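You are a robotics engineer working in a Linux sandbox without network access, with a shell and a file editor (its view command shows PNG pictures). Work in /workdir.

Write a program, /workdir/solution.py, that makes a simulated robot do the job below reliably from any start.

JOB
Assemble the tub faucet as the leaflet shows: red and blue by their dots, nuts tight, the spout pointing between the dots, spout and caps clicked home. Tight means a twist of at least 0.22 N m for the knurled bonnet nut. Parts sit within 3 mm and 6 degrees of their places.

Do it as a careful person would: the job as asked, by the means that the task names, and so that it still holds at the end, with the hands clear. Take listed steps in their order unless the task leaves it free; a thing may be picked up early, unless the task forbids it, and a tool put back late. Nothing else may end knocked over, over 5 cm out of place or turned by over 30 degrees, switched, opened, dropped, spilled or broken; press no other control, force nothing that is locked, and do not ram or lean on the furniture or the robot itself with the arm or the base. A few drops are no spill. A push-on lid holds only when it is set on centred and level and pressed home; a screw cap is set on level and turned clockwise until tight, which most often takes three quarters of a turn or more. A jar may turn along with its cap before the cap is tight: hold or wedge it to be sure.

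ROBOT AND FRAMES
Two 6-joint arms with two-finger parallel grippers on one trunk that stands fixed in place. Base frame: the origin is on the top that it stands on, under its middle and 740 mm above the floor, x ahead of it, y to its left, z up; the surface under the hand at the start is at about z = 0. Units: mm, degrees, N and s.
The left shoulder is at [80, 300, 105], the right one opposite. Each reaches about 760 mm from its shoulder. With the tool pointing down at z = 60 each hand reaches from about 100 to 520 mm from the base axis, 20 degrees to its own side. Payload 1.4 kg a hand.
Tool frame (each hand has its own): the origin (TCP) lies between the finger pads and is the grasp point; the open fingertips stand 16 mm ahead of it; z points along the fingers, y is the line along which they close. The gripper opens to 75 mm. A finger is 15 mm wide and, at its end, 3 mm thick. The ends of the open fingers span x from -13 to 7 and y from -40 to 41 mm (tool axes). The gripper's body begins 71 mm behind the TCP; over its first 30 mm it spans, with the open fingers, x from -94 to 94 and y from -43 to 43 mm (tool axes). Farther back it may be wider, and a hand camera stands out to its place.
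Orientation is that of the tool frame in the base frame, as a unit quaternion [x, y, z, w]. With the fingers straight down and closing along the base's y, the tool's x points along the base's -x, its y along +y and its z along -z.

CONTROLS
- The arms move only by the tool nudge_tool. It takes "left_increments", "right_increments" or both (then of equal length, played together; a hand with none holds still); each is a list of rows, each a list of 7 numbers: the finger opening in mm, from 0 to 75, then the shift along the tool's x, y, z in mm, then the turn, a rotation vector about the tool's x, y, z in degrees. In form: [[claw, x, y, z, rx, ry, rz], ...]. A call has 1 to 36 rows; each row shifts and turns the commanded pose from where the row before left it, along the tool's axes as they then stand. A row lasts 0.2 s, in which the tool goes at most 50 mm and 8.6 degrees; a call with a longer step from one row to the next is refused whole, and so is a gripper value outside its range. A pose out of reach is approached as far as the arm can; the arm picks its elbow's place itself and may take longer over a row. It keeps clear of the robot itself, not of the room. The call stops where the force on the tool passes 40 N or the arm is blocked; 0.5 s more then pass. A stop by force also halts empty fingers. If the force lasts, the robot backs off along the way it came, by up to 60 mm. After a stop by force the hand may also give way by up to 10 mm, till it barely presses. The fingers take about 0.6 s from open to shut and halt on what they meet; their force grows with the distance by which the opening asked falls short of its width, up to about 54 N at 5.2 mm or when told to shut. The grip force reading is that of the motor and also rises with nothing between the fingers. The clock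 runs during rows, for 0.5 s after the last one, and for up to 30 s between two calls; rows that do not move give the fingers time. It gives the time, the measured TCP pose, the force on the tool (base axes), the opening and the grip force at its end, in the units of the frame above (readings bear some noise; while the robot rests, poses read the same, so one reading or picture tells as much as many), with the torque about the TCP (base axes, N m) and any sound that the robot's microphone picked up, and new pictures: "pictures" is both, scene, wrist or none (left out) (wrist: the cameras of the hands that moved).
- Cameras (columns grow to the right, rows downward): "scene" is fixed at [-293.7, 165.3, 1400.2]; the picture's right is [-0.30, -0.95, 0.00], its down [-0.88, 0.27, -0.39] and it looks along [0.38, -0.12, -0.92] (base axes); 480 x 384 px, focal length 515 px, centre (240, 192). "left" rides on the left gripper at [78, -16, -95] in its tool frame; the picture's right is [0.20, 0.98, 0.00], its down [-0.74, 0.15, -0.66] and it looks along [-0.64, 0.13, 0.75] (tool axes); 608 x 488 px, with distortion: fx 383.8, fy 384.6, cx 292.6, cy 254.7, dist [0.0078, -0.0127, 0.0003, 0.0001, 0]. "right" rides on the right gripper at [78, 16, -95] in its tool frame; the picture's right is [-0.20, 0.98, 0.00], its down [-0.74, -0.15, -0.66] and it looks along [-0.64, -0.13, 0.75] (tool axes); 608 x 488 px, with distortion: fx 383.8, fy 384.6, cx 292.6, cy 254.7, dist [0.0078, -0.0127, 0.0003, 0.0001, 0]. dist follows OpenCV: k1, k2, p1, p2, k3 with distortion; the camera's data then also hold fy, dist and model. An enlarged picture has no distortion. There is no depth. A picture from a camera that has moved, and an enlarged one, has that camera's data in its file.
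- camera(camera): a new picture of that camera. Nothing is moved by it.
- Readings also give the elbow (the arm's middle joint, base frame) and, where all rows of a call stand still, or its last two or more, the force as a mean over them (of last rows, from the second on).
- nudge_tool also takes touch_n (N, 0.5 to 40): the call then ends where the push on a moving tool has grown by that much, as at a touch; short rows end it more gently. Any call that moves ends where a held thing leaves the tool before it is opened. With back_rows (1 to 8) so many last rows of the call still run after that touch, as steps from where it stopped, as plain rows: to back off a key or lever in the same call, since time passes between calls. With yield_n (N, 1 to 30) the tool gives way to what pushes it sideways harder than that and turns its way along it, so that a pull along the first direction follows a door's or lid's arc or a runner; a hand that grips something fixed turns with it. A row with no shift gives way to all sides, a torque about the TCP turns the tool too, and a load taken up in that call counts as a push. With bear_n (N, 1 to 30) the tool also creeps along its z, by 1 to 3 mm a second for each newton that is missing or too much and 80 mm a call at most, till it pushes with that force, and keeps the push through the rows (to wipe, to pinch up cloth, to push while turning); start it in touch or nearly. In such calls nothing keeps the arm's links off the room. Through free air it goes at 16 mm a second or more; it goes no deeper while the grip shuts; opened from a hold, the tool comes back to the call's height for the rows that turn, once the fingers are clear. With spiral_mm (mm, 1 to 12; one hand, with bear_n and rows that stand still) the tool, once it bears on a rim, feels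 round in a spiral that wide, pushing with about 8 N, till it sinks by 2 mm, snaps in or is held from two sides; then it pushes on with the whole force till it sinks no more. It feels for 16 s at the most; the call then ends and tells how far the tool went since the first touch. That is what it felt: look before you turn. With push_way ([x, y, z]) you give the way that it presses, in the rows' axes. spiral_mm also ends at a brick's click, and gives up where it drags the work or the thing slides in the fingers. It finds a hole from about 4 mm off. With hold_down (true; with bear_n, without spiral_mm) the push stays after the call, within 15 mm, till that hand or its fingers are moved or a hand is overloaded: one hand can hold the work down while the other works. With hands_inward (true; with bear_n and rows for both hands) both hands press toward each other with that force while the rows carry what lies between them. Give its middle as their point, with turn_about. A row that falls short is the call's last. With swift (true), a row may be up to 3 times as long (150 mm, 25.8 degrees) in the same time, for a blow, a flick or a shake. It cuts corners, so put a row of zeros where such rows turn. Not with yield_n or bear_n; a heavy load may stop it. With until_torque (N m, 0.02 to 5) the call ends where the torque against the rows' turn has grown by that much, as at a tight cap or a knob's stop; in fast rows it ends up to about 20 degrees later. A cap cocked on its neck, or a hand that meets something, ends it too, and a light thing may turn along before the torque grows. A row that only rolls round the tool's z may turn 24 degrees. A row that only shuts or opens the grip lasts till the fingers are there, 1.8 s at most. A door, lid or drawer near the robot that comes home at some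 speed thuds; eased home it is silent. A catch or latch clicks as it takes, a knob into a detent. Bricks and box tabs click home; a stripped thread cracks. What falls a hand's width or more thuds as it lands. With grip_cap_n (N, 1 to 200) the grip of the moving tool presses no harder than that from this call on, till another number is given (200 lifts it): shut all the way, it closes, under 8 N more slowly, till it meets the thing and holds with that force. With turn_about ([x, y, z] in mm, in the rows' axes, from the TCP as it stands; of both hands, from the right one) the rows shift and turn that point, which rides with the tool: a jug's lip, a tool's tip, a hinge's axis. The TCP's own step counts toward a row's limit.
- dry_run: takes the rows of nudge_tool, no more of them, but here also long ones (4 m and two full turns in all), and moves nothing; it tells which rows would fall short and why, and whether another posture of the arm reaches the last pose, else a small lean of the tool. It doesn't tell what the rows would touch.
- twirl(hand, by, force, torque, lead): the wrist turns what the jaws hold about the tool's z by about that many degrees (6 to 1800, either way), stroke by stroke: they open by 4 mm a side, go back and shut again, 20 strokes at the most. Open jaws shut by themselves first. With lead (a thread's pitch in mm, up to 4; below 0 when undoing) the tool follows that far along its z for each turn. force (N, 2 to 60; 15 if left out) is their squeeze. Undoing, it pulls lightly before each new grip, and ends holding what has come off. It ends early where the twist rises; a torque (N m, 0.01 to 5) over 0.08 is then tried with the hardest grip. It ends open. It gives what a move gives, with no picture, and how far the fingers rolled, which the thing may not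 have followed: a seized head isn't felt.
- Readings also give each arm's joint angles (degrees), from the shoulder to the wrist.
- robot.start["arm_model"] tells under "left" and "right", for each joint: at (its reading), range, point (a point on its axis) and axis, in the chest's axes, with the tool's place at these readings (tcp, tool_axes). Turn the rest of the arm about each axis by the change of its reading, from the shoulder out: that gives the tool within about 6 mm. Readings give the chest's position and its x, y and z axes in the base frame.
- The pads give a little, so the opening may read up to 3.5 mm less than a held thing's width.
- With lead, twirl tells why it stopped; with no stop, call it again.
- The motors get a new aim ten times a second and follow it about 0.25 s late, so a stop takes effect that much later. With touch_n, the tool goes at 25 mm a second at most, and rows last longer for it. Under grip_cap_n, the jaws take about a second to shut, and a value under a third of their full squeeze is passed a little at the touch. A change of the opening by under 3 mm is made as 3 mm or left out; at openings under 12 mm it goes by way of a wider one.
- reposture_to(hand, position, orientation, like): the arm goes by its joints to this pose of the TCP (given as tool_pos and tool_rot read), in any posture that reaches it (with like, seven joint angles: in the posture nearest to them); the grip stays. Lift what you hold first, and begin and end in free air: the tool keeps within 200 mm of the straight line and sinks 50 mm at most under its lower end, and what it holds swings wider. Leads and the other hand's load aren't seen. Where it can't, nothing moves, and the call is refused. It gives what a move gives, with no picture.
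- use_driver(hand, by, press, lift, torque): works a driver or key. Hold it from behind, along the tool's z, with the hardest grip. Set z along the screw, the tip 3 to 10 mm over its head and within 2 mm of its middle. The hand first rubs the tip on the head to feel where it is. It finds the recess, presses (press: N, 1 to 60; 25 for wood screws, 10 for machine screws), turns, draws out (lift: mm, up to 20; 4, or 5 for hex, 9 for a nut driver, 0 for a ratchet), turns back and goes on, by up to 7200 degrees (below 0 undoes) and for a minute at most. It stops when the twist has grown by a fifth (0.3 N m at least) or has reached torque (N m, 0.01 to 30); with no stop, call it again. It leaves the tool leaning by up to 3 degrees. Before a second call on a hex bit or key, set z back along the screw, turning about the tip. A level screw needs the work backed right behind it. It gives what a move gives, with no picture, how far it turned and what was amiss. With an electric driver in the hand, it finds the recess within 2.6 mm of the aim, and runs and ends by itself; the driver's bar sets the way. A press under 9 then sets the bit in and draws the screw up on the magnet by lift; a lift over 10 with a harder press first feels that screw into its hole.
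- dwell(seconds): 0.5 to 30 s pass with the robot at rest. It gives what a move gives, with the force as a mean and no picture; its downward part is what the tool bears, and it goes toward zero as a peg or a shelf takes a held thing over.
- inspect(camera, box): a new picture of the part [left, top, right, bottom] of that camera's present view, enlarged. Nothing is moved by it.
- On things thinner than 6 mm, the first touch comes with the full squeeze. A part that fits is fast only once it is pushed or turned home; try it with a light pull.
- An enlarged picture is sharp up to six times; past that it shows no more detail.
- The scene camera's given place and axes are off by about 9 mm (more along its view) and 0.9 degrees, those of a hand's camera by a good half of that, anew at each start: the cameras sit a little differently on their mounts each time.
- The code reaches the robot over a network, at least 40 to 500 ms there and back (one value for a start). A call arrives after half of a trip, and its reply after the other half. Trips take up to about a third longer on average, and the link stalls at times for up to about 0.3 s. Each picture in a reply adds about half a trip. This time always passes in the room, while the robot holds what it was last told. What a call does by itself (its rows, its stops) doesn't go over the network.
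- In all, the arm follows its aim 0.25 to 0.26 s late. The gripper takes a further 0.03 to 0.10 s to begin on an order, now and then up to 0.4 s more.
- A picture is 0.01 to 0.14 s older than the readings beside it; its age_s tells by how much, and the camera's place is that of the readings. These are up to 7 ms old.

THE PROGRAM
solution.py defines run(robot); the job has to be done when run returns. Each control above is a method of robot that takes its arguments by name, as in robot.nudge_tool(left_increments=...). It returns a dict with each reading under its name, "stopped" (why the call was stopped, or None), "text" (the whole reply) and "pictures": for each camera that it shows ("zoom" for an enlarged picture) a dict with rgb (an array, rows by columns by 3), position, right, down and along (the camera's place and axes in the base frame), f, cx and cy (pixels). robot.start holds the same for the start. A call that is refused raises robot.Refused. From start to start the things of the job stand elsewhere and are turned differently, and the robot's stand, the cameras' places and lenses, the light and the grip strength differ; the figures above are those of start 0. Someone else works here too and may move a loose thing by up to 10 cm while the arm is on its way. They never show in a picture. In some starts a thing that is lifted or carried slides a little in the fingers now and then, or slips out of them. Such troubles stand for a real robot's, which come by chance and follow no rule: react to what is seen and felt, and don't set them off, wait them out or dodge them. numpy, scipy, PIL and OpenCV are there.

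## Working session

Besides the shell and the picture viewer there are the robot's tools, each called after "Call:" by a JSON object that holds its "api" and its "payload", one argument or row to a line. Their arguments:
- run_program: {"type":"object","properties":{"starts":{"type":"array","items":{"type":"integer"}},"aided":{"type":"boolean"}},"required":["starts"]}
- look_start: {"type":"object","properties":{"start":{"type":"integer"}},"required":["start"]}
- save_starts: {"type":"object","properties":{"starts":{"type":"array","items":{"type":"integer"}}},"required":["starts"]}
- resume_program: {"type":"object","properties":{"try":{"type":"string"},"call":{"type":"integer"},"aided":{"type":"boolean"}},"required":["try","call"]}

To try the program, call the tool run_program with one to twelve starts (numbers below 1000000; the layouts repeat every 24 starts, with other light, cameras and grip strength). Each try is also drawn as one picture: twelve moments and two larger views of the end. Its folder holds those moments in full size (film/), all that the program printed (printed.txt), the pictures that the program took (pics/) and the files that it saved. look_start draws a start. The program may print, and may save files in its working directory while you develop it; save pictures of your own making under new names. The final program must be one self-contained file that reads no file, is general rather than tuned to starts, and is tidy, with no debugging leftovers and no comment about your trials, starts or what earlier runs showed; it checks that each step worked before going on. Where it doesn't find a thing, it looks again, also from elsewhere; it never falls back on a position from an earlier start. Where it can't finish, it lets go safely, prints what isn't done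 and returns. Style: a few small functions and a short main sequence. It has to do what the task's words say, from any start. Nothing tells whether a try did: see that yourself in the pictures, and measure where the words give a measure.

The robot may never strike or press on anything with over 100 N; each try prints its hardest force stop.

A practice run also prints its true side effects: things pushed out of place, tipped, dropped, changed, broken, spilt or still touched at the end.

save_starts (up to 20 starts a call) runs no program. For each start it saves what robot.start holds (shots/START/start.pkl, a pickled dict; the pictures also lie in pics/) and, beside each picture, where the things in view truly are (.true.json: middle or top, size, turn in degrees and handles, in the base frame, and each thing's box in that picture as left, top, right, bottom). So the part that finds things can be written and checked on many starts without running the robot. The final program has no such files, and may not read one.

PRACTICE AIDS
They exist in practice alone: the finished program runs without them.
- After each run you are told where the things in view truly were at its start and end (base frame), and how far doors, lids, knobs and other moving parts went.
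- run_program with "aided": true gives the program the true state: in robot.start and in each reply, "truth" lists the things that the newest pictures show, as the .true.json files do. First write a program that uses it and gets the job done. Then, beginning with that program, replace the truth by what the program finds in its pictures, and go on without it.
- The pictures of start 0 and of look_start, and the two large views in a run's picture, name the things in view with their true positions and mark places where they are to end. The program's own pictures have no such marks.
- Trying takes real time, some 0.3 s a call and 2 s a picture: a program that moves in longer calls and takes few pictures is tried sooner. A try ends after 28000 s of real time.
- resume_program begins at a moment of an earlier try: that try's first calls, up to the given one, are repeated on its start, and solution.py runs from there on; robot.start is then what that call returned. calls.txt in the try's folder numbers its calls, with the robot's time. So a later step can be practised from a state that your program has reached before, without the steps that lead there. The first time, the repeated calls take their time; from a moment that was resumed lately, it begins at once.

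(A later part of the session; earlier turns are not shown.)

```bash
cd /workdir; cat src/00_head.py src/25_shapes.py src/35_find.py
```

```text
"""Assembles the tub faucet in the leaflet's order."""
import contextlib
import itertools

import cv2
import numpy as np
from numpy.linalg import inv, norm
from scipy import ndimage
from scipy.optimize import linear_sum_assignment
from scipy.sparse.csgraph import dijkstra
from scipy.spatial.transform import Rotation

cv2.setNumThreads(1)
# ---------------------------------------------------------------- shapes, and fitting them to pictures

FEET, DECK, RIM, POST_TOP, BOARD = 29.0, 46.0, 66.0, 86.0, 20.0  # heights: the plate's feet, its top, valve body, post, spout holder
VALVE, DOTS = 115.0, -42.0  # how far the valves lie to each side of the plate's middle, and their dots behind it
POST, PIN = (0.0, 12.0), (0.0, -69.7)  # on the plate, on the spout
ARCH_MIDDLE, ARCH_RADIUS, ARCH_END = (0.0, -68.7, 34.9), 69.4, 154.0
SPOUT_CENTRE = np.array([0.0, -48, 65])
SEAT = (0.0, 57.5, BOARD)  # the spout's place on its holder


def mesh(grid, crease=30.0):
    """The edges of a surface made of stacked loops, without the first and the last loop.

    A row holds an edge's middle, its span, the normals on both sides, and whether it is convex and sharp."""
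    after = np.roll(grid, -1, 1)
    normals = unit(np.cross(after[1:] - grid[:-1], grid[1:] - after[:-1]))
    centres = (grid[1:] + grid[:-1] + after[1:] + after[:-1]) / 4
    loops = (grid[1:-1], after[1:-1], normals[:-1], normals[1:], centres[1:])
    seams = (grid[1:-2], grid[2:-1], np.roll(normals, 1, 1)[1:-1], normals[1:-1], centres[1:-1])
    a, b, first, second, beyond = [np.concatenate(pair).reshape(-1, 3) for pair in zip(loops, seams)]
    convex = (first * (beyond - a)).sum(1) < 1e-6
    sharp = (first * second).sum(1) < np.cos(np.radians(crease))
    return np.c_[(a + b) / 2, b - a, first, second, convex, sharp]


def lathe(profile, at=(0, 0), sides=32, crease=30.0):
    """A turned body from its (radius, height) profile."""
    profile = np.array(profile, float)
    rows = [np.linspace(a, b, int(abs(b[1] - a[1]) / 3) + 2)[1:] for a, b in zip(profile[1:-2], profile[2:-1])]
    radius, height = np.vstack([profile[:2], *rows, profile[-1]]).T[..., None]
    angle = np.linspace(0, 2 * np.pi, sides, endpoint=False)
    return mesh(np.stack([at[0] + radius * np.cos(angle), at[1] + radius * np.sin(angle), height + 0 * angle], -1), crease)


def slab(length, width, top):
    """The far edges of a board's top."""
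    corners = np.array([[1, 1], [-1, 1], [-1, -1], [1, -1], [1, 1]]) * [length / 2, width / 2]
    loop = np.vstack([np.linspace(a, b, 20, endpoint=False) for a, b in zip(corners, corners[1:])])
    return mesh(np.array([np.insert(loop * size, 2, z, 1) for size, z in ((1, top - 5), (1, top), (0.5, top))]), 100.0)


def ribbon(bend):
    """Half the width and half the thickness of the spout's arch at this angle (radians) from its socket."""
    return 20.0 - 5.9 * np.exp(-2 * abs(bend)), 6.3 + 3.9 * np.exp(-1.7 * abs(bend))


def arch():
    bends = np.r_[np.linspace(2, ARCH_END, 40), ARCH_END]
    bend, around = np.meshgrid(np.radians(bends), np.linspace(0, 2 * np.pi, 32, endpoint=False), indexing="ij")
    boxy = (np.cos(around) ** 4 + np.sin(around) ** 4) ** -0.25 * np.r_[np.ones(40), 0.5][:, None]
    across, radius = ribbon(bend)[0] * boxy * np.cos(around), ARCH_RADIUS + ribbon(bend)[1] * boxy * np.sin(around)
    return mesh(np.stack([across, radius * np.cos(bend), radius * np.sin(bend)], -1) + ARCH_MIDDLE, 60.0)


def behind_arch(points, eye):
    """True for the spout's points that its arch hides from an eye."""
    x, y, z = np.moveaxis(points[:, None] + unit(eye - points)[:, None] * np.arange(4, 130, 4)[:, None] - ARCH_MIDDLE, -1, 0)
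    bend = np.arctan2(z, y)
    inside = (x / ribbon(bend)[0]) ** 4 + ((np.hypot(y, z) - ARCH_RADIUS) / ribbon(bend)[1]) ** 4 < 0.7
    return (inside & (bend > 0) & (bend < np.radians(ARCH_END))).any(1)


def valve(at):
    return lathe([(9, DECK), (15.6, DECK), (15.6, RIM - 1), (14.6, RIM), (12.5, RIM), (11.5, RIM - 1), (11.5, DECK)], at, 24)


def post(at):
    return lathe([(5, DECK), (10, DECK), (10, POST_TOP - 2.5), (7.5, POST_TOP), (1, POST_TOP)], at)


def ring(radius, at, z):
    return lathe([(radius, z - 1), (radius, z), (1, z)], at, 20)


def rim(radius, z, sides=(-1, -1)):
    """A level circle that shows from below or, with sides of both signs, from everywhere."""
    turns, normals = spin(2, np.arange(0, 360, 10.0)), np.outer(sides, UP).ravel()
    return np.c_[radius * turns[:, :3, 0] + z * UP, np.radians(10) * radius * turns[:, :3, 1], np.tile([*normals, 1, 1], (36, 1))]


SHAPES = {
    "cartridge": lathe([(1, 0), (11, 0), (11, 25), (4, 25), (4, 79.5), (2.8, 81), (1, 81)], sides=24),
    "nut": lathe([(9, 0), (19.7, 0), (19.7, 21), (18.6, 22), (5.2, 22), (5.2, 15)]),
    "cover": lathe([(9, 0), (26, 0), (26, 2), (24.5, 6), (24.5, 36), (21.9, 39.7), (5, 41), (5, 35)], crease=28.0),
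    "knob": lathe([(9, 0), (13.5, 0), (20, 6), (22.5, 15), (22.5, 22), (19, 30), (10.2, 36), (5, 36)], crease=100.0),
    "cap": lathe([(1, 0), (9, 0), (9, 11), (7, 13), (4, 13.8), (1, 14)], sides=24, crease=40.0),
    "flange": lathe([(12, 0), (27, 0), (27, 7.6), (23, 11), (10.9, 11), (10.9, 5)], crease=45.0),
    "button": lathe([(1, 0), (8.5, 0), (8.5, 14), (6.5, 16), (4, 16.8), (1, 17)], sides=24, crease=40.0),
    "spout": np.vstack([lathe([(9, 0), (20, 0), (20, 34.4), (18, 36.4), (9, 36.4)]), arch(),
                        lathe([(7.5, 108), (7.5, 110), (7.5, 111.6), (3, 111.6), (3, 119.6), (2, 120.6), (1, 120.6)], PIN, 48)]),
    "holder": np.vstack([slab(190, 175, BOARD)] + [ring(12, (x, 7.5), BOARD) for x in (-70, 70)]),
    "plate": np.vstack([slab(360, 110, DECK), post(POST)]
                       + [part for x in (-VALVE, VALVE) for part in (valve((x, 0)), ring(7.5, (x, DOTS), DECK))]),
}
DETAILS = {"nut": [rim(16.5, 0)], "cover": [rim(22, 0)], "cap": [rim(4.3, 0.8), rim(5.2, 0)], "button": [rim(3.3, 0.8)],
           "holder": [SHAPES["spout"] + np.r_[SEAT, np.zeros(11)]]}
SHAPES = {kind: np.vstack([shape, *DETAILS.get(kind, [])]) for kind, shape in SHAPES.items()}
IN_KNOB = [rim(13.3, 0, (1, -1)), rim(10, 36, (1, -1))] + 2 * [lathe([(4.6, -1), (4.6, 0), (4.6, 36), (4.6, 37)])]
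TONES = np.array([[0.4, 0.5, 0.1], [2.0, -2.0, 0.0], [-0.7, -0.7, 1.4]], np.float32) / 6  # brightness and two hues


def outline(shape, pose, view):
    """The edges that a view shows of a shape: their middles, their pixels, normals there, and weights."""
    toward = apply(inv(pose), view.eye) - shape[:, :3]
    first, second = (toward * shape[:, 6:9]).sum(1) > 0, (toward * shape[:, 9:12]).sum(1) > 0
    shown = shape[((first != second) & (shape[:, 12] > 0)) | (first & second & (shape[:, 13] > 0))]
    if shape is SHAPES["spout"]:
        shown = shown[~behind_arch(shown[:, :3], apply(inv(pose), view.eye))]
    pixels, ends = [view.project(apply(pose, shown[:, :3] + k * shown[:, 3:6])) for k in (0, 0.1)]
    keep = view.shows(pixels) & (norm(ends - pixels, axis=1) > 0.03)
    along = (ends - pixels)[keep]
    return shown[keep, :3], pixels[keep], unit(along[:, ::-1] * [1, -1]), np.minimum(norm(along, axis=1) * 2.5, 1.0)


def in_sight(shape, pose, views):
    """How much of a shape's outline the views show."""
    return sum(outline(shape, pose, view)[3].sum() for view in views)


def edges_near(view, pixels, normals, reach):
    """How far along each normal the likeliest edge lies (pixels), and how clear it is (0 to 1)."""
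    steps = np.arange(-int(reach) - 3, int(reach) + 4)
    line = pixels[:, None] + normals[:, None] * steps[:, None]
    sideways = (normals[:, ::-1] * [1, -1])[:, None]
    colours = sum(view.sample(line + side * sideways) for side in (-1, 0, 1)) / 3
    tones = np.sqrt(colours + 10) @ TONES.T
    slope = norm(tones[:, 2:] - tones[:, :-2], axis=2)
    before, here, after = slope[:, :-2], slope[:, 1:-1], slope[:, 2:]
    clear = (here >= before) * (here > after) * here ** 2 / (here ** 2 + 0.15 ** 2)
    peak = np.arange(len(pixels)), (clear * here ** 0.25 * np.exp(-(steps[2:-2] / reach) ** 2)).argmax(1)
    between = (after - before)[peak] / np.maximum(2 * (2 * here - before - after)[peak], 1e-4)
    return steps[2:-2][peak[1]] + np.clip(between, -0.5, 0.5), clear[peak]


def fit(shape, pose, views, freedom, reaches=(6.0, 4.0, 2.5, 1.5, 1.0, 1.0), frame=None):
    """Shifts and turns a shape onto the edges in the views; returns its pose and how well each view agrees.

    freedom tells by how much (mm, degrees) it may be off along and about the axes of frame; reaches are in mm."""
    frame = pose if frame is None else frame
    tie, free = inv(frame) @ pose, np.flatnonzero(freedom)
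    stiff = np.diag(np.array(freedom, float)[free] ** -2.0)
    step, agreement = np.zeros(6), np.zeros((len(views), 2))
    for reach in reaches:
        pose = frame @ twist(step) @ tie
        nudged = np.array([frame @ twist(step + 0.1 * np.eye(6)[k]) @ tie for k in free])
        normal, pull = stiff.copy(), -stiff @ step[free]
        for k, view in enumerate(views):
            points, pixels, normals, weights = outline(shape, pose, view)
            if len(points) < 6:
                agreement[k] = 0
                continue
            span = max(1.5, reach * view.lens[0, 0] / norm(apply(pose, points.mean(0)) - view.eye))
            offsets, clear = edges_near(view, pixels, normals, span)
            slopes = ((view.project(apply(nudged, points)) - pixels) * normals).sum(-1) / 0.1
            agreeing = weights * clear / (1 + (1.5 * offsets / span) ** 2) ** 2
            agreement[k] = agreeing.sum(), weights.sum()
            trust = agreeing * min(1.0, 60 / weights.sum()) / (0.5 * span) ** 2
            normal += slopes * trust @ slopes.T
            pull += slopes * trust @ offsets
        step[free] += np.linalg.solve(normal, pull)
    return frame @ twist(step) @ tie, agreement


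def rating(agreement):
    return agreement[:, 0].sum() / (agreement[:, 1].sum() + 5)
# ---------------------------------------------------------------- finding the things

CELL = 3.0
TABLE = np.stack(np.meshgrid(np.arange(-30, 900, CELL), np.arange(-810, 810, CELL), indexing="ij"), -1)
HUES = ("green", "red", "blue", "warm", "grey", "dark")
CHROME = ("grey", "dark", "warm")
# For each round part: its radius, its height, the height at which it is looked for, and its hues.
KINDS = {"cartridge": (11, 81, 18, ()), "nut": (20, 22, 18, ("warm",)), "cover": (26, 41, 39, CHROME),
         "knob": (22.5, 36, 18, ("grey",)), "cap": (9, 14, 9, ()), "flange": (27, 11, 9, CHROME),
         "button": (8.5, 17, 9, ("dark",))}
TILTS = {"knob": (0, 45, 70, 90, 114, 146, 180), "flange": (0,)}  # at which a part can rest, if not at every quarter turn
BOARDS = {"plate": (360, 110, DECK), "holder": (190, 175, BOARD)}
LEAFLET = (420, 60, 310)


class Thing:
    """A thing of the job. Its pose is that of the middle of its underside, and None while it is held or lost."""

    def __init__(self, kind, colour=None):
        self.kind, self.colour, self.shape = kind, colour, SHAPES[kind]
        self.name = f"{colour} {kind}" if colour else kind
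        self.pose, self.hold, self.last, self.rated, self.turned = None, None, None, 0.0, 0.0
        self.mounted = self.clicked = self.doubted = self.suspect = self.covered = self.fallen = False
        if kind in KINDS:
            self.radius, self.height, self.level, hues_of_kind = KINDS[kind]
            self.hues, self.centre = hues_of_kind or (colour,), (12.5 if kind == "cartridge" else self.height / 2) * UP

    def lose(self, pose):
        self.pose, self.mounted, self.last = None, False, pose


def middle(pose):
    return apply(pose, (0, 0, 10))


def is_near(pose, goal, reach=40.0):
    return norm((pose - goal)[:2, 3]) < reach


def is_tipped(pose):
    return pose[2, 2] < 0.9


def around(place, reach):
    return norm(TABLE - place[:2], axis=-1) < reach


def best(entries):
    return max(entries, key=lambda entry: entry[0])


def tints(rgb):
    """Redness, blueness and brightness, as logarithms."""
    logs = np.log(np.asarray(rgb, np.float32) + 6)
    return logs - logs[..., 1:2] * np.float32([1, 0, 1])


def table_tint(views):
    """The commonest colour at the table's height."""
    spots = np.insert(TABLE[40:200:6, 100:440:6], 2, 0.0, -1)
    seen = np.vstack([tints(view.sample(pixels)[view.shows(pixels)]) for view in views for pixels in [view.project(spots)]])
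    tint = np.median(seen, 0)
    for reach in (0.3, 0.15, 0.08):
        tint = np.median(seen[norm((seen - tint)[:, ::2], axis=1) < reach], 0)
    return tint


def hues(view):
    """For each pixel, the number of its hue, counted from 1; 0 where the hand is."""
    red, bright, blue = np.moveaxis(tints(cv2.GaussianBlur(view.rgb, (0, 0), 0.7)) - view.arm.tint, -1, 0)
    tests = [~view.room, (red > 0.75) & (blue > -0.25), (blue > 0.55) & (red < 0.15), (blue < -0.22) | (red - blue > 0.22),
             (red + blue > 0.16) & (bright < -0.45), red + blue > 0.16]
    return np.select(tests, [0, 2, 3, 4, 6, 5], 1).astype(np.uint8)


def hue_shares(views, height, unseen=0.05):
    """For each cell of a level plane, the share of the views that see each hue there."""
    votes = np.zeros((len(HUES) + 1,) + TABLE.shape[:2], np.float32)
    for view in views:
        cells = np.array([[0, CELL, TABLE[0, 0, 0]], [CELL, 0, TABLE[0, 0, 1]], [0, 0, height], [0, 0, 1]])
        warp = view.lens @ (inv(view.pose) @ cells)[:3]
        seen = cv2.warpPerspective(view.hues, warp, TABLE.shape[1::-1], flags=cv2.INTER_NEAREST | cv2.WARP_INVERSE_MAP)
        depth = warp[2, 0] * np.arange(TABLE.shape[1]) + warp[2, 1] * np.arange(TABLE.shape[0])[:, None] + warp[2, 2]
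        weight = (depth > 50) * (300 / np.maximum(depth, 200)) ** 2
        for hue in range(1, len(votes)):
            votes[hue] += weight * (seen == hue)
    return dict(zip(HUES, votes[1:] / (votes.sum(0) + unseen)))


def nearest_views(views, place, count=7):
    showing = [view for view in views if view.shows(view.project(place))]
    return sorted(showing, key=lambda view: norm(view.eye - place))[:count]


def hue_match(thing, pose, views):
    """The share of the part's surface that has the right hue in the views."""
    shape, right, seen = thing.shape[::3], 0, 3
    if thing.hues == CHROME:
        heights = apply(pose, shape[:, :3])[:, 2]
        shape = shape[heights > heights.max() - 4]
    allowed = np.tile(np.isin(("hand",) + HUES, thing.hues), (len(shape), 1))
    if thing.kind == "cartridge":
        allowed[shape[:, 2] > 26] = np.isin(("hand",) + HUES, "warm")
    for view in views:
        pixels = view.project(apply(pose, shape[:, :3]))
        facing = (unit(apply(inv(pose), view.eye) - shape[:, :3]) * shape[:, 9:12]).sum(1) > 0.3
        shown = np.flatnonzero(facing & view.shows(pixels))
        column, row = pixels[shown].round().astype(int).T
        right, seen = right + allowed[shown, view.hues[row, column]].sum(), seen + len(shown)
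    return right / seen


def peaks(score, count, least):
    spots = np.argwhere((score == ndimage.maximum_filter(score, 9)) & (score > least))
    return sorted(map(tuple, spots), key=lambda spot: -score[spot])[:count]


def contrast(inner, outer, inside, outside):
    """How much of one map lies inside a stencil, times how much of another lies around it."""
    means = [cv2.filter2D(share, -1, np.float32(area / area.sum())) for share, area in ((inner, inside), (outer, outside))]
    return means[0] * means[1]


def stencil(reach):
    steps = np.arange(-int(reach / CELL), int(reach / CELL) + 1) * CELL
    return np.stack(np.meshgrid(steps, steps, indexing="ij"), -1)


def resting(thing, place, heading, tilt):
    """The pose of a part that rests with its centre over a place, its top tilted toward a heading."""
    tipped = spin(1, tilt) @ shift(-thing.centre)
    return shift(place - underside(thing, tipped) * UP) @ spin(2, heading) @ tipped


def underside(thing, pose):
    return apply(pose, thing.shape[:, :3])[:, 2].min()


def settle(thing, pose, views, reaches=(6.0, 4.0, 2.5, 1.5, 1.0), freedom=None):
    """Fits a thing that is at rest; returns how well it fits the better half of the views, and its pose."""
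    turns, ratings = thing.kind not in KINDS or is_tipped(pose), []
    pose, _ = fit(thing.shape, pose, views, freedom or (6, 6, 0.8, 0, 0, 4 * turns), reaches, shift(middle(pose)))
    for view in views:
        seen, agreement = fit(thing.shape, pose, [view], (1.5, 1.5, 0, 0, 0, 0), (2.5, 1.5, 1.0), view.pose)
        ratings.append(rating(agreement) * (hue_match(thing, seen, [view]) if thing.kind in KINDS else 1))
    return np.mean(sorted(ratings + [0.0])[(len(ratings) + 1) // 2:]), pose


def sightings(thing, shares, views, allowed):
    """The places where a round part may be, each as (how well it fits, pose)."""
    share = sum(shares[hue] for hue in thing.hues)
    far = norm(stencil(thing.radius + 14), axis=-1)
    score = contrast(share, shares["green"] + 0.3 * (1 - share), far < thing.radius - 2, far > thing.radius + 3)
    found = []
    for spot in peaks(score * allowed, 7, 0.2):
        place = np.r_[TABLE[spot], 0]
        poses, near = [shift(place)], nearest_views(views, place + thing.level * UP)
        if thing.kind == "cartridge":
            poses.append(max(resting(thing, place, np.arange(0, 360, 8), 90), key=lambda pose: hue_match(thing, pose, near[:4])))
        elif thing.pose is None and thing.last is not None:
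            poses += [resting(thing, place, 0, 180), *resting(thing, place, np.arange(0, 180, 30), 90)]
        found += [settle(thing, pose, near) for pose in poses]
    return found


def find_board(thing, views, allowed):
    """The pose of the plate or of the spout's holder: a warm rectangle with the table around it."""
    size, found = BOARDS[thing.kind], []
    cells, shares = stencil(norm(size[:2]) / 2 + 20), hue_shares(views, size[2])
    warm = shares["warm"] * allowed
    for heading in range(0, 180, 5):
        beyond = (abs(cells @ spin(2, heading)[:2, :2]) - np.array(size[:2]) / 2).max(-1)
        score = contrast(warm, 1 - 0.7 * warm - 0.3 * shares["grey"], beyond < 0, abs(beyond - 10) < 8)
        found.append((score.max(), heading, TABLE[np.unravel_index(score.argmax(), score.shape)]))
    _, heading, place = best(found)
    near = nearest_views(views, np.r_[place, 30], 10)
    poses = [shift((*place, 0)) @ spin(2, heading + turn) for turn in range(0, 360, 180 if thing.kind == "plate" else 90)]
    return best([settle(thing, pose, near, (12, 9, 6, 4, 2.5, 1.5, 1.0)) for pose in poses])


def jiggled(poses, count, reach, dice):
    """Variations of poses of the spout: shifted by about this many millimetres and turned by as many degrees."""
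    steps = shift(reach * dice.normal(size=(count, 3)))
    steps[:, :3, :3] = Rotation.from_rotvec(reach * dice.normal(size=(count, 3)), degrees=True).as_matrix()
    return poses[..., None, :, :] @ shift(SPOUT_CENTRE) @ steps @ shift(-SPOUT_CENTRE)


def chrome_poses(views, allowed, count=30):
    """Poses in which the spout would fill a part of the room that looks like chrome from all sides."""
    levels, dice = np.arange(0, 186, 2 * CELL), np.random.default_rng(0)
    chrome = np.stack([(shares["grey"] + shares["dark"]) ** 2 * allowed for z in levels for shares in [hue_shares(views, z, 1.0)]], -1)
    chrome = ndimage.gaussian_filter(chrome, (1.5, 1.5, 0.8))
    chrome = np.pad(chrome - ndimage.grey_opening(chrome, (23, 23, 1)), 1)
    chrome[..., :3] = -0.3
    cell, corner = CELL * np.array([1, 1, 2]), np.r_[TABLE[0, 0], 0]
    spine = np.vstack([np.outer((8, 22), UP), on_arch(np.linspace(0, ARCH_END - 4, 13))[:, :3, 3]])

    def filled(poses):
        tops = apply(poses, spine) + (6 + 10 * abs(poses[..., 2:3, :1])) * UP
        cells = np.clip(((tops - corner) / cell + 1.5).astype(int), 0, np.array(chrome.shape) - 1)
        return chrome[tuple(np.moveaxis(cells, -1, 0))].mean(-1) - (tops[..., 2].min(-1) > 105)

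    poses = shift(corner + cell * (dice.choice(np.argwhere(chrome >= 0.5 * chrome.max()), 60000) - 1))
    poses[:, :3, :3] = Rotation.from_quat(dice.normal(size=(len(poses), 4))).as_matrix()
    poses = poses @ shift(-spine[7])
    for kept, reach in ((600, 10), (600, 7), (600, 5), (400, 3), (400, 2)):
        poses = jiggled(poses[np.argsort(-filled(poses))[:kept]], 80, reach, dice)
        poses = poses[np.arange(kept), filled(poses).argmax(1)]
    chosen = []
    for pose in poses[np.argsort(-filled(poses))]:
        if all(norm(apply(pose - other, spine), axis=1).mean() > 14 for other in chosen):
            chosen.append(pose)
    return chosen[:count]


def settle_fallen(spout, guesses, views):
    """Fits a spout that may lie in any way; its arch also fits when slid along itself or end for end, so that is tried too."""
    def fitted(poses, reaches=(11, 8, 6, 4, 2.5, 1.5, 1)):
        found = [settle(spout, pose, views, reaches, [8] * 6) for pose in poses]
        found = [(rated * min(in_sight(spout.shape, pose, views) / len(views) / 110, 1), pose) for rated, pose in found]
        return sorted(found, key=lambda entry: -entry[0])

    slides = (spin(0, 62 + np.arange(-30, 31, 10))[:, None] @ spin(1, [0, 180]) @ spin(0, -62)).reshape(-1, 4, 4)
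    first = fitted(np.vstack([pose @ shift(ARCH_MIDDLE) @ slides @ inv(shift(ARCH_MIDDLE)) for _, pose in fitted(guesses)[:2]]))[0]
    return best([first] + fitted(jiggled(first[1], 24, 4, np.random.default_rng(0)), (5, 3.5, 2.5, 1.5, 1)))


def dot_redness(plate, views):
    """How much redder than blue the plate's two dots are."""
    redness = []
    for dot in apply(plate, [(x, DOTS, DECK) for x in (-VALVE, VALVE)]):
        seen = np.array([tints(view.sample(view.project([[dot]])))[0, 0] - view.arm.tint for view in nearest_views(views, dot)])
        redness.append(np.median(seen[:, 0] - seen[:, 2]) if len(seen) else 0.0)
    return redness


def table_top(views):
    """The cells that lie on the table."""
    patches = ndimage.label(hue_shares(views, 0)["green"] > 0.6)[0]
    cells = np.argwhere(np.bincount(patches[patches > 0])[patches] > 3000)
    return cv2.fillConvexPoly(np.zeros(TABLE.shape[:2], np.uint8), cv2.convexHull(cells[:, ::-1].astype(np.int32)), 1) > 0


def leaflet_pose(spots):
    """The foot of the leaflet's face and how wide it may be, from the plane that most raised spots lie in."""
    high = spots[spots[:, 2] > DECK + 15]
    a, b, c = high[np.random.default_rng(0).integers(len(high), size=(3, 300))]
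    normals = unit(np.cross(b - a, c - a) + 1e-9)
    sheet = high[max(abs(((high - a[:, None]) * normals[:, None]).sum(-1)) < 4, key=np.sum)]
    normal = np.linalg.svd(sheet - sheet.mean(0), full_matrices=False)[2][2]
    normal *= np.sign(normal[2])
    face = shift(sheet.mean(0)) @ spin(2, np.degrees(np.arctan2(normal[0], -normal[1]))) @ spin(0, -np.degrees(np.arcsin(normal[2])))
    first, last = np.sort(apply(inv(face), sheet)[:, 0])[[2, -3]]
    return face @ shift(((first + last) / 2, 0, -face[2, 3] / face[2, 2])), max(2 * LEAFLET[0] - (last - first), LEAFLET[0])
```

```bash
cd /workdir; cat src/60_hands.py src/65_search.py
```

```text
# ---------------------------------------------------------------- the bench, and looking at it

OUTLOOKS = np.array([spin(2, side) @ spin(1, 180 - slope) @ spin(2, roll) @ shift(-far * UP) @ spin(0, -10)
                     for side in range(0, 360, 20) for slope in (12, 25, 38, 52, 64) for roll in range(0, 360, 30)
                     for far in (230, 290, 370, 470)])


class Bench:
    """What is known of the table, and the two arms that work on it."""

    def __init__(self, robot):
        self.robot, self.arms = robot, [Arm(robot, hand) for hand in BASE]
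        self.arms[0].other, self.arms[1].other = self.arms[::-1]
        self.calibration = Calibration(self.arms)
        self.things = [Thing(kind, colour) for kind in ("cartridge", "nut", "cover", "knob", "cap") for colour in ("red", "blue")]
        self.things += [Thing(kind) for kind in ("flange", "spout", "button", "holder", "plate")]
        self.parts, (self.spout, _, self.holder, self.plate) = self.things[:-2], self.things[-4:]
        self.fixed, self.shunned, self.table, self.valves = list(FOOTINGS), [], None, {}
        self.eyes, self.doubt = [np.zeros(3)], False

    def loose(self):
        return [thing for thing in self.parts if thing.kind in KINDS and not thing.mounted]

    def blocks(self, *without):
        placed = [thing for thing in self.things if thing not in without and thing.pose is not None]
        return self.fixed + self.shunned + [solid for thing in placed for solid in solids(thing)]

    def bare(self, *without, under_deck=False):
        """The cells of the table on which nothing is known to stand."""
        cells, feet = np.insert(TABLE, 2, 8.0, -1), [drum(shift(place), 95, 20) for place in (*BASE.values(), (0, 0, 0))]
        plate = [] if self.plate in without or under_deck else [block(self.plate.pose, BOARDS["plate"])]
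        return self.table & (np.min([distance(solid, cells) for solid in self.blocks(*without) + feet + plate], 0) > 0)


@contextlib.contextmanager
def keeping_off(bench, *blocks):
    """Keeps the arms out of these blocks for the time being."""
    bench.shunned = list(blocks)
    try:
        yield
    finally:
        bench.shunned = []


def park(bench, arm):
    if abs(arm.q - arm.parked).max() > 4:
        travel(arm, arm.parked, bench.blocks())


def go(bench, arm, pose):
    if not arm.other.holds_spout():
        park(bench, arm.other)
    travel(arm, arm.joints_for(pose), bench.blocks())


def look(arm, focus=None):
    """A picture of the hand's camera; with a focus, an enlarged one of that place."""
    view = arm.view(arm.robot.camera(camera=arm.hand)["pictures"][arm.hand])
    if focus is not None:
        size = np.array(view.room.shape[::-1])
        corner = np.clip(view.project(focus) - size / 6, 0, size - size // 3).astype(int)
        view = arm.view(arm.robot.inspect(camera=arm.hand, box=np.r_[corner, corner + size // 3].tolist())["pictures"]["zoom"])
    view.hues = hues(view)
    return view


def looks_from(bench, arm, poses, focus=None):
    """Pictures from those of these tool poses that the arm gets to."""
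    views = []
    for pose in poses:
        try:
            go(bench, arm, pose)
            views.append(look(arm, focus))
        except Trouble as trouble:
            print("a look is left out:", trouble)
    return views


def look_at(bench, place, count, far=230.0, slope=0.0, enlarged=False):
    """Pictures of a place from about this far and this far off the upright, from sides that have not been used yet."""
    eyes, busy = shift(place) @ OUTLOOKS, [arm for arm in bench.arms if arm.holds_spout()]
    lines, blocks = np.linspace(place, eyes[:, :3, 3], 25)[1:], bench.blocks()
    costs = abs(norm(eyes[:, :3, 3] - place, axis=1) - far) / 50 + 6 * abs(np.cos(np.radians(slope)) + eyes[:, 2, 2])
    costs += np.maximum(12 - distance(deck(bench.plate.pose), lines).min(0), 0) / 2 * (place[2] < FEET)
    lines = lines[5::3]
    costs[np.min([distance(solid, lines) for solid in bench.fixed], (0, 1)) < 10] = np.inf
    for arm in busy:
        gaps = [norm(lines - ball[:3], axis=2) - ball[3] for ball in np.vstack([arm.body(), arm.fist()])]
        costs += np.maximum(30 - np.min(gaps, (0, 1)), 0) / 4
    options = []
    for arm in [arm for arm in bench.arms if arm not in busy]:
        poses = eyes @ inv(arm.mount)
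        high = np.flatnonzero((apply(poses, [(0, 0, 16), (-94, 0, -55)])[..., 2].min(1) > 125) & np.isfinite(costs))
        totals = costs[high] + effort(arm, shift(-15 * UP) @ poses[high], 15, arm.opening, blocks)
        options.append((-totals.min(initial=np.inf), arm, high, totals))
    (_, arm, high, totals), chosen = best(options), []
    while len(chosen) < count and np.isfinite(totals).any():
        apart = norm(eyes[high, None, :3, 3] - np.array(bench.eyes), axis=2).min(1)
        chosen.append(high[(totals + 6 * np.exp(-apart / 80)).argmin()])
        bench.eyes.append(eyes[chosen[-1], :3, 3])
    return looks_from(bench, arm, eyes[chosen] @ inv(arm.mount), place if enlarged else None)


def study_plate(bench, arm, count=5):
    """Pictures of the plate from postures like those of the work, which differ as much as they can."""
    places = shift(apply(bench.plate.pose, [(x, 0, z) for x in (-VALVE, 0, VALVE) for z in (115, 150)]))
    poses = (places[:, None, None] @ HEADINGS[::2, None] @ spin(1, [190, 175, 160, 140])).reshape(-1, 4, 4)
    poses = poses[effort(arm, poses, 10, arm.opening, bench.blocks()) < 2.5]
    postures, chosen = arm.joints_for(poses) * [1, 1, 1, 1, 1, 0.4], [0]
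    while len(poses) and len(chosen) <= count:
        chosen.append(norm(postures[:, None] - postures[chosen], axis=2).min(1).argmax())
    return looks_from(bench, arm, poses[sorted(set(chosen[1:]), key=lambda k: postures[k, 5])])
# ---------------------------------------------------------------- looking for things


def assign(bench, things, views, within=True):
    """Gives each of these round parts its own place, so that they fit the views best on the whole."""
    shares = {level: hue_shares(views, level) for level in {thing.level for thing in things}}
    allowed, places, seen, options = bench.bare(*things) & within, [], {}, {}
    for row, thing in enumerate(things):
        if (thing.kind, thing.hues) not in seen:
            seen[thing.kind, thing.hues] = sightings(thing, shares[thing.level], views, allowed)
        for rated, pose in seen[thing.kind, thing.hues]:
            column = next((k for k, place in enumerate(places) if norm(place - middle(pose)) < 28), len(places))
            places[column:column + 1] = [middle(pose)]
            options[row, column] = best([(rated, pose), options.get((row, column), (0.0, None))])
    worth = np.full((len(things), len(places) + len(things)), 0.08)
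    for cell, (rated, _) in options.items():
        worth[cell] = max(rated, 0.08)
    for thing, cell in zip(things, zip(*linear_sum_assignment(np.sqrt(worth), maximize=True))):
        thing.rated, thing.pose = options[cell] if worth[cell] > 0.08 else (0.0, None)


def find_spout(bench, views, within=True):
    """Finds the holder and the spout on it."""
    holder, spout = bench.holder, bench.spout
    rated, pose = find_board(holder, views, bench.bare(holder, spout, *bench.loose()) & within)
    if holder.pose is None or rated > 0.2:
        holder.rated, holder.pose = rated, pose
    seat = holder.pose @ shift(SEAT)
    near = nearest_views(views, apply(seat, (0, -60, 80)), 5)
    spout.rated, spout.pose = best([settle(spout, seat @ spin(2, turn), near, (3, 2, 1.5, 1)) for turn in range(-9, 10, 3)])


def spout_pegs(bench):
    return goal_of(bench, bench.spout), bench.holder.pose @ shift(SEAT)


def search_pegs(bench):
    """Looks for the spout on the post or on its holder; it may have swung round there, and then tips forward a little."""
    spout, holder, seat, found = bench.spout, bench.holder, goal_of(bench, bench.spout), []
    if is_near(spout.last, seat):
        with keeping_off(bench, *spout_solids(spout.last)):
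            views = look_at(bench, apply(spout.last, (0, -40, 60)), 4, 270, 50)
    else:
        with keeping_off(bench, drum(holder.pose, 190, 140)):
            views = [view for far in (290, 400) for view in look_at(bench, holder.pose[:3, 3] + 60 * UP, 3, far)]
        find_spout(bench, views, around(holder.pose[:3, 3], 260))
        seat, found = holder.pose @ shift(SEAT), [(spout.rated + 0.06, spout.pose)]
    guesses = seat @ spin(2, np.arange(0, 360, 4.0)) @ shift(1.5 * UP) @ spin(0, 4)
    return best(found + [settle(spout, guess, views, (4, 2.5, 1.5, 1), (1.5, 1.5, 1, 2, 2, 3)) for guess in guesses])


def search_fallen(bench):
    """Looks for the spout on all that lies round the place where it was."""
    spout, place = bench.spout, apply(bench.spout.last, SPOUT_CENTRE) * [1, 1, 0]
    known = bench.blocks(spout, bench.plate, bench.holder)
    with keeping_off(bench, drum(shift(place), 200, 140)):
        views = leave_out(look_at(bench, place, 3, 370) + look_at(bench, place, 3, 370, 35), known, 6)
        _, pose = settle_fallen(spout, chrome_poses(views, bench.table & around(place, 280)), views)
        views = views[::2] + leave_out(look_at(bench, apply(pose, SPOUT_CENTRE), 4, 290, 35), known, 6)
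    rated, pose = settle_fallen(spout, [pose], views)
    return rated - 0.03, pose


def search_spout(bench):
    spout = bench.spout
    found = search_pegs(bench) if any(is_near(spout.last, peg) for peg in spout_pegs(bench)) else (-1.0, None)
    spout.rated, pose = found if found[0] > 0.25 else best([found, search_fallen(bench)])
    spout.fallen = all(norm((pose - peg)[:3, 3]) > 15 for peg in spout_pegs(bench))
    spout.pose = pose if spout.rated > 0.17 else None


def find_all(bench, views):
    bench.plate.rated, bench.plate.pose = find_board(bench.plate, views, bench.bare(*bench.things))
    redness = dot_redness(bench.plate.pose, views)
    bench.valves = dict(zip(("red", "blue") if redness[0] > redness[1] else ("blue", "red"), (-VALVE, VALVE)))
    find_spout(bench, views)
    assign(bench, bench.loose(), views)


def take_stock(bench, views, spots):
    for arm in bench.arms:
        arm.tint = table_tint([view for view in views if view.arm is arm])
    for view in views:
        view.hues = hues(view)
    bench.table = table_top(views)
    if (spots[:, 2] > DECK + 15).sum() > 25:
        foot, width = leaflet_pose(spots)
        bench.fixed.append(block(foot @ shift((0, LEAFLET[1] / 2, 0)), (width,) + LEAFLET[1:]))
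    find_all(bench, views)


def look_closer(bench):
    """Close pictures of the holder, the plate and all doubtful parts; till then the spout may be anywhere on its holder."""
    with keeping_off(bench, drum(bench.holder.pose, 105, 140)):
        views = look_at(bench, bench.holder.pose[:3, 3] + 95 * UP, 3, 290)
        for arm in bench.arms:
            views += study_plate(bench, arm)
        doubtful = [middle(thing.pose) for thing in bench.loose() if 0 < thing.rated < 0.25]
        for place in sorted(doubtful, key=lambda place: place[1]):
            if sum(norm(view.eye - place) < 330 for view in nearest_views(views, place)) < 2:
                views += look_at(bench, place, 2)
    return views


def find_things(bench):
    views = survey(bench.arms)
    take_stock(bench, views, bench.calibration.begin(views))
    for view in look_closer(bench):
        bench.calibration.add(view)
    bench.calibration.solve((0.4, 0.2, 0.12, 0.08))
    find_all(bench, bench.calibration.views)
    if any(thing.pose is None for thing in bench.loose()):
        assign(bench, bench.loose(), bench.calibration.views + sweep(bench))


def find_plate_again(bench):
    """Looks whether the plate has been moved, with all that is on it."""
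    plate, on_it = bench.plate, [thing for thing in bench.parts if thing.mounted and thing.pose is not None]
    views = look_at(bench, apply(plate.pose, (0, 0, DECK)), 3, 370)
    kept = settle(plate, plate.pose, views)
    rated, pose = best([kept, find_board(plate, views, bench.bare(plate, *on_it) & around(middle(plate.pose), 320))])
    pose = pose @ spin(2, 180 * (pose[:3, 0] @ plate.pose[:3, 0] < 0))
    if rated > 0.25 and norm(step_between(plate.pose, pose)) > 3:
        for thing in on_it + [plate]:
            thing.pose = pose @ inv(plate.pose) @ thing.pose
    bench.doubt = False


def sweep(bench):
    """Close pictures of the whole table."""
    places = [(x, y, 0) for y in (-500, -250, 0, 250, 500) for x in (130, 380, 630)]
    return [view for place in places if (bench.bare() & around(np.array(place), 60)).any()
            for view in look_at(bench, np.array(place), 2, 300)]


def leave_out(views, blocks, margin=2.0):
    """Leaves out of these pictures the pixels that look at one of the blocks."""
    for view in views:
        rays = view.rays(np.indices(view.room.shape[::-1]).T[::4, ::4])
        for frame, half, radius in blocks:
            faces = np.outer((-1, 1), half + (radius, radius, 0) + margin) - apply(frame, view.eye)
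            depths = faces[:, None, None] / (rays @ frame[:3, :3].T + 1e-9)
            hit = depths.max(0).min(-1) > np.maximum(depths.min(0).max(-1), 0)
            view.hues[cv2.resize(np.uint8(hit), view.room.shape[::-1]) > 0] = 0
        view.room = view.hues > 0
    return views


def on_boards(bench, thing, views):
    """How well a part fits at the free places of the plate and the holder near where it was."""
    places = np.vstack([apply(board.pose, np.mgrid[-x / 2:x / 2:9, -y / 2:y / 2:9, top:top + 1].reshape(3, -1).T)
                        for board in (bench.plate, bench.holder) for x, y, top in [BOARDS[board.kind]]])
    free = np.min([distance(solid, places + 8 * UP) for solid in bench.blocks(thing)], 0) > 7
    near = norm(places - middle(thing.last) * [1, 1, 0], axis=1) < 220
    return [settle(thing, shift(place), nearest_views(views, place, 4), (6, 4, 2.5, 1.5)) for place in places[free & near]]


def leads(bench, thing):
    """Yields lists of places where a lost part may be: near where it was, on the boards, under the deck, anywhere."""
    views = []
    if thing.last is not None:
        for reach in (130, 260):
            views += look_at(bench, middle(thing.last) * [1, 1, 0], 3, 180 + reach)
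            yield sightings(thing, hue_shares(views, thing.level), views, bench.bare(thing) & around(middle(thing.last), reach))
        yield on_boards(bench, thing, views)
        for place in apply(bench.plate.pose, list(itertools.product((-90, 90), (-55, 55), [5]))):
            low = leave_out(look_at(bench, place, 3, 290, 45), [deck(bench.plate.pose)])
            yield sightings(thing, hue_shares(low, thing.level), low, bench.bare(thing, under_deck=True) & around(place, 120))
    assign(bench, bench.loose(), views + sweep(bench))
    yield [(thing.rated, thing.pose)]


def examine(bench, thing, lead):
    """Tells from enlarged pictures whether the part is at a place, and which way up it lies there."""
    place, level = apply(lead, thing.centre), underside(thing, lead)
    shape, thing.pose = np.vstack([thing.shape] + IN_KNOB * (thing.kind == "knob")), lead
    del bench.eyes[1:]
    views = look_at(bench, place, 4, 230, 45, enlarged=True)
    views = leave_out(views, [deck(bench.plate.pose)]) if level < 10 else views

    def matched(guess):
        pose, agreement = fit(shape, guess, views, (4, 4, 0.8, 0, 0, 6), (6, 4, 2.5, 1.5), shift(place))
        for k, view in enumerate(views):
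            agreement[k] = fit(shape, pose, [view], (2, 2, 3, 0, 0, 0), (3, 2, 1.2, 0.8), view.pose)[1]
        return rating(agreement) * np.sqrt(agreement[:, 1].sum()), rating(agreement), pose

    for turns, aside in ((np.arange(0, 360, 72), 5), (np.arange(0, 360, 20), 1.5)):
        feet = np.r_[place[:2], level] + aside * spin(2, turns)[:, :3, 0]
        guesses = np.vstack([resting(thing, feet, turns, tilt) for tilt in TILTS.get(thing.kind, (0, 90, 180))])
        _, thing.rated, seen = best([matched(guess) for guess in guesses])
        place = apply(seen, thing.centre)
    thing.pose = seen if thing.rated > (0.14 if thing.kind in ("knob", "cover") else 0.22) else None


def search_round(bench, thing):
    tried = []
    for found in leads(bench, thing):
        fresh = [lead for lead in found if lead[0] > 0.1 and not any(is_near(lead[1], other, 15) for other in tried)]
        if fresh:
            thing.rated, lead = best(fresh)
            tried.append(lead)
            if thing.kind != "cartridge":
                examine(bench, thing, lead)
            elif thing.rated > 0.15:
                thing.pose = lead
        if thing.pose is not None:
            place = apply(thing.pose, thing.centre)
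            thing.covered = place[2] < FEET and distance(deck(bench.plate.pose), np.r_[place[:2], FEET]) < thing.radius
            return


def search(bench, thing):
    """Looks for a part that is not where it was."""
    if thing is bench.spout:
        search_spout(bench)
    else:
        search_round(bench, thing)
    if thing.pose is None:
        raise Trouble(f"the {thing.name} is not to be found")
```

```bash
cd /workdir; cat src/67_carry.py src/80_main.py
```

```text
# ---------------------------------------------------------------- taking and setting down


def see_round(arm):
    """Measures in the hand's own picture how a round part lies in the fingers."""
    thing, view, found = arm.held, look(arm), []
    pads = view.tcp @ shift((2, 0, 6))
    view.room = hand_mask(view, 3, loaded=False)
    for drop, tilt, aside in itertools.product((0, 5, 10, 15), (0, -10, 10), (0, -6, 6, -12, 12)):
        guess = shift(-drop * UP) @ pads @ shift((aside, 0, 0)) @ spin(1, tilt) @ inv(pads) @ view.tcp @ thing.hold
        pose, agreement = fit(thing.shape, guess, [view], (2.5, 1.5, 2.5, 1, 3, 1), (4, 2.5, 1.5, 1, 0.7), pads)
        found.append((rating(agreement) + 0.07 * (drop == tilt == aside == 0) - 0.03 * bool(aside), inv(view.tcp) @ pose))
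    thing.rated, hold = best(found)
    thing.hold = hold if thing.rated > 0.2 else thing.hold
    view.load = apply(thing.hold, thing.shape[:, :3])
    view.room = hand_mask(view, 3)
    return [view]


def see_spout(bench, arm):
    """Measures how the spout lies in the fingers. It hides their own camera's view, so the other hand looks."""
    spout, pose, found = arm.held, arm.tcp() @ arm.held.hold, []
    pads = arm.tcp() @ shift((2, 0, 6))
    del bench.eyes[1:]
    views = look_at(bench, apply(pose, (0, -30, 30)), 4, 260, 58)
    park(bench, arm.other)
    for drop, tilt in itertools.product((0, 8, 16), (0, -7, 7, -14, 14, -21, 21)):
        guess = shift(-drop * UP) @ pads @ spin(1, tilt) @ inv(pads) @ pose
        rated, seen = settle(spout, guess, views, (8, 5, 3, 2, 1.5, 1), [5] * 6 if spout.fallen else (4, 4, 4, 3, 2, 2))
        found.append((rated + 0.05 * (drop == tilt == 0), inv(arm.tcp()) @ seen))
    spout.rated, hold = best(found)
    spout.hold = hold if spout.rated > 0.22 else spout.hold
    return views if spout.rated > 0.22 else []


def see_hold(bench, arm):
    """Measures how the held part lies in the fingers, where it may have slid or turned; returns the pictures."""
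    check_hold(arm)
    return see_spout(bench, arm) if arm.holds_spout() else see_round(arm)


def check_hold(arm):
    thing = arm.held
    if not is_gripped(arm, thing):
        thing.lose(arm.tcp() @ thing.hold)
        arm.held = None
        raise Trouble(f"the {thing.name} is not in the fingers")


def confirm(bench, thing, view):
    """Fits a part anew from close by; a loose one is lost if it is not seen there, or better seen beside."""
    if thing is bench.spout:
        asides, rivals, limits = 4 * HEADINGS[::6, :3, 0], [0.16], ((4, 2.5, 1.5, 1), (4, 4, 1.5, 0, 0, 0.7))
    else:
        asides, rivals, limits = 8 * HEADINGS[::5, :3, 0], [0.08], ()
    if thing.covered:
        leave_out([view], [deck(bench.plate.pose)])
    rated, pose = best([settle(thing, shift(aside) @ thing.pose, [view], *limits) for aside in (np.zeros(3), *asides)])
    if thing in bench.loose() and not is_tipped(pose):
        seen = sightings(thing, hue_shares([view], thing.level), [view], bench.bare(thing) & around(middle(pose), 45))
        rivals += [other for other, place in seen if norm(middle(place) - middle(pose)) > 6]
    if rated >= max(rivals):
        thing.pose = pose
    elif not thing.mounted:
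        thing.lose(thing.pose)
        raise Trouble(f"the {thing.name} is no longer where it was")


def choose(bench, thing, goal):
    """The arm and the grip to take a part with, and where to set it down on its way to the goal, if at all."""
    options = [] if is_tipped(thing.pose) and thing.kind in KINDS else choices(bench, thing, goal, rise_to(thing))
    if thing in bench.loose() and (not options or options[0][0] > 22):
        options += [option for arm in bench.arms for option in odd_choices(bench, arm, thing)]
        options.sort(key=lambda option: option[0])
    for margin, count in ((5, 40), (1, 200)):
        for _, arm, way, rest in options[:count]:
            park(bench, arm.other)
            pose = thing.pose @ way
            if arm.reaches(backed_off(pose, rise_over(thing), exit_for(thing, thing.pose)), pose, margin):
                return arm, way, rest
    if not thing.mounted:
        thing.lose(thing.pose)
    raise Trouble(f"no hand gets hold of the {thing.name}")


def squared(thing, hold):
    """The hold of a part once the fingers have turned it: a lying one parallel to themselves, the spout most of that way."""
    if thing.kind == "spout":
        return hold @ spin(2, 0.7 * ((np.degrees(np.arctan2(hold[1, 1], hold[1, 0])) + 45) % 90 - 45))
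    if not is_tipped(thing.pose):
        return hold
    turn = Rotation.align_vectors([hold[:3, 2] * [1, 0, 1]], [hold[:3, 2]])[0].as_rotvec(degrees=True)
    hold = shift((2, 0, 10)) @ twist(np.r_[0, 0, 0, turn]) @ shift((-2, 0, -10)) @ hold
    return shift((0, -hold[1, 3], 0)) @ hold


def take(bench, arm, thing, way):
    """Shuts the fingers on a part with this grip."""
    way_out, pads = exit_for(thing, thing.pose), (2, 0, 10)
    arm.opening = gap_for(thing)
    go(bench, arm, backed_off(thing.pose @ way, rise_over(thing), way_out))
    confirm(bench, thing, look(arm))
    with contextlib.suppress(Short):
        glide(arm, backed_off(thing.pose @ way, 2, way_out))
    with contextlib.suppress(Short):
        trim(arm, thing.pose @ way, pads, 0.6)
    miss = apply(inv(thing.pose) @ arm.tcp(), pads) - apply(way, pads)
    if norm(miss * [1, 1, 0.4 if thing.kind == "cartridge" else 1]) > 6:
        raise Trouble(f"the fingers do not get round the {thing.name}")
    with contextlib.suppress(Short):
        grip(arm, 0.0)
    thing.suspect = is_tipped(thing.pose) and thing.kind not in ("cartridge", "spout") or np.isinf(leverage(thing, way))
    thing.hold, thing.pose, arm.held = squared(thing, inv(arm.tcp()) @ thing.pose), None, thing
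    check_hold(arm)


def lift(arm):
    """Lifts a part that has just been taken; the spout is first set upright, or it would jam on its peg."""
    thing, pose = arm.held, arm.tcp() @ arm.held.hold
    if arm.holds_spout() and not thing.fallen:
        pose = upright(pose)
        glide(arm, shift(3 * UP) @ pose @ inv(thing.hold))
    glide(arm, backed_off(pose @ inv(thing.hold), rise_over(thing), exit_for(thing, pose)), 8)
    thing.covered = False
    check_hold(arm)


def turned(thing, poses):
    """These poses of a part, and all that are as good."""
    return (np.reshape(poses, (-1, 1, 4, 4)) @ (HEADINGS[:1] if thing.kind == "spout" else HEADINGS)).reshape(-1, 4, 4)


def best_seat(bench, arm, rise, seats, costs=0.0):
    """Of these poses of the held part, the one that suits the arm best; None if it gets to none."""
    thing = arm.held
    if len(seats):
        costs = costs + effort(arm, seats @ inv(thing.hold), rise, gap_for(thing), bench.blocks(), exit_for(thing, seats[0]), 4.0)
    return seats[costs.argmin()] if len(seats) and np.isfinite(costs).any() else None


def rest_for(bench, arm, rest):
    """The held part's pose on this rest if the arm gets there, else on another one."""
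    thing, rise = arm.held, rise_over(arm.held)
    others = rests(bench, thing, goal_of(bench, thing))
    for poses in (others,) if rest is None else (rest, others):
        seat = best_seat(bench, arm, rise, turned(thing, poses))
        if seat is not None:
            return seat
    seat = None if thing is bench.spout else best_seat(bench, arm, rise, *tilted_rests(bench, thing, others[:, :3, 3]))
    if seat is None:
        raise Trouble(f"there is no place to set the {thing.name} down")
    return seat


def let_go(arm, pose):
    thing = arm.held
    relax(arm)
    grip(arm, gap_for(thing))
    thing.pose, arm.held = pose, None
    hooked = thing.kind == "spout" and abs(thing.hold[1, 0]) < 0.7
    glide(arm, backed_off(arm.tcp(), 38 if thing.kind == "spout" else 25, sideways if hooked else exit_for(thing, pose)))


def set_down(bench, arm, rest):
    """Sets the held part down; unless it is sure to stay as it is put, it has to be looked for again."""
    thing, seat = arm.held, rest_for(bench, arm, rest)
    if thing is bench.spout:
        seat = thread(bench, arm, seat)
        glide(arm, shift(4.5 * UP) @ seat @ inv(thing.hold), 4)
    else:
        go(bench, arm, backed_off(seat @ inv(thing.hold), rise_over(thing), slanting))
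        see_hold(bench, arm)
        glide(arm, backed_off(seat @ inv(thing.hold), 12))
        glide(arm, backed_off(seat @ inv(thing.hold), -1))
        seat = shift((middle(arm.tcp() @ thing.hold) - middle(seat)) * [1, 1, 0]) @ seat
    let_go(arm, seat)
    if thing is bench.spout or thing.suspect or seat[2, 2] < 0.995:
        thing.lose(seat)


def swing(bench, spout):
    """Swings the spout round on its holder's peg, as far toward an arm as that arm can take it."""
    ways, found = grips(spout)[0][:, 0], []
    for arm in bench.arms:
        x, y, _ = apply(inv(spout.pose), BASE[arm.hand])
        turns = spin(2, np.linspace(0, np.clip(np.degrees(np.arctan2(x, -y)), -40, 40), 16))
        costs = effort(arm, spout.pose @ turns[:, None] @ ways, rise_over(spout), gap_for(spout), bench.blocks(spout))
        gains = np.arange(len(turns))[:, None] - np.maximum.accumulate(costs)
        last, way = np.unravel_index(gains.argmax(), gains.shape)
        found.append((gains.max(), arm, ways[way], turns[:last + 1]))
    gain, arm, way, turns = best(found)
    if gain > 0:
        take(bench, arm, spout, way)
        arc = arm.tcp() @ spout.hold @ turns
        follow(arm, arm.joints_for(shift(UP) @ arc @ inv(spout.hold)))
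        let_go(arm, arc[-1])
        spout.lose(arc[-1])
        search(bench, spout)


def is_far_out(bench, thing, goal):
    """True for a spout on its holder that no hand gets a good hold of."""
    if thing is not bench.spout or thing.fallen or is_near(thing.pose, goal):
        return False
    return min([np.inf] + [option[0] for option in choices(bench, thing, goal, rise_to(thing))]) > 35


def fetch(bench, thing, goal):
    """Gets a part into a hand that can bring it to its goal; returns that arm and the part's pose there."""
    for _ in range(5):
        arm, rest = next((arm for arm in bench.arms if arm.held), None), None
        if arm is None:
            if thing.pose is None:
                search(bench, thing)
            if is_far_out(bench, thing, goal):
                swing(bench, thing)
            arm, way, rest = choose(bench, thing, goal)
            take(bench, arm, thing, way)
            lift(arm)
        if thing is not bench.spout:
            see_hold(bench, arm)
        seat = best_seat(bench, arm, rise_to(thing), turned(thing, goal))
        if rest is None and seat is not None and not thing.suspect:
            return arm, seat
        set_down(bench, arm, rest)
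    raise Trouble(f"no hand can bring the {thing.name} to its place")
# ---------------------------------------------------------------- the job


def back_off(bench, arm):
    """After a trouble: leaves a part that is on its peg there, and lifts the hand and what else it holds clear."""
    arm.resync()
    thing = arm.held
    rise = 30.0 * (clearance(arm, arm.q[None], hand_balls(arm.hand, arm.width), bench.blocks(), 40.0)[0] < 35)
    if thing and not thing.clicked and not is_gripped(arm, thing):
        thing.lose(arm.tcp() @ thing.hold)
        arm.held = None
    if arm.held:
        goal, pose = goal_of(bench, thing), arm.tcp() @ thing.hold
        thing.mounted = thing.clicked or thing.kind not in CLICKING and is_near(pose, goal, 10) and depth_in(arm, goal) > 3.5
        if thing.mounted:
            return let_go(arm, shift(max(height_over(arm, goal), 0) * (not thing.clicked) * UP) @ goal)
        rise = rise_to(thing) - height_over(arm, goal) if is_near(pose, goal, 25) else max(rise, 60 - underside(thing, pose))
    elif arm.opening == 0:
        grip(arm, float(np.clip(arm.width + 20, 40, 75)))
    if rise > 0:
        glide(arm, shift(rise * UP) @ arm.tcp())


def attempt(bench, step, *things):
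    """Tries a step till it has worked; False if it won't."""
    for count in range(7):
        try:
            if bench.doubt or count == 3 and step is not find_things:
                find_plate_again(bench)
            step(bench, *things)
            return True
        except (Trouble, bench.robot.Refused) as trouble:
            print("trouble:", trouble)
        for arm in bench.arms:
            with contextlib.suppress(Trouble, bench.robot.Refused):
                back_off(bench, arm)
    return False


def retire(bench):
    """Sets down what a hand still holds, and takes both hands clear."""
    for arm in bench.arms:
        if arm.held:
            set_down(bench, arm, None)
    for arm in sorted(bench.arms, key=lambda arm: arm.tcp()[2, 3]):
        park(bench, arm)


def run(robot):
    bench = Bench(robot)
    steps = [("find the parts", find_things)]
    for thing in bench.parts:
        steps.append((f"put the {thing.name} on", put_on, thing))
        steps += [(f"tighten the {thing.name}", tighten, thing)] * (thing.kind == "nut")
    while steps and attempt(bench, *steps[0][1:]):
        steps.pop(0)
    attempt(bench, retire)
    print("Not done: " + ", ".join(step[0] for step in steps) if steps else "The faucet is assembled.")
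```

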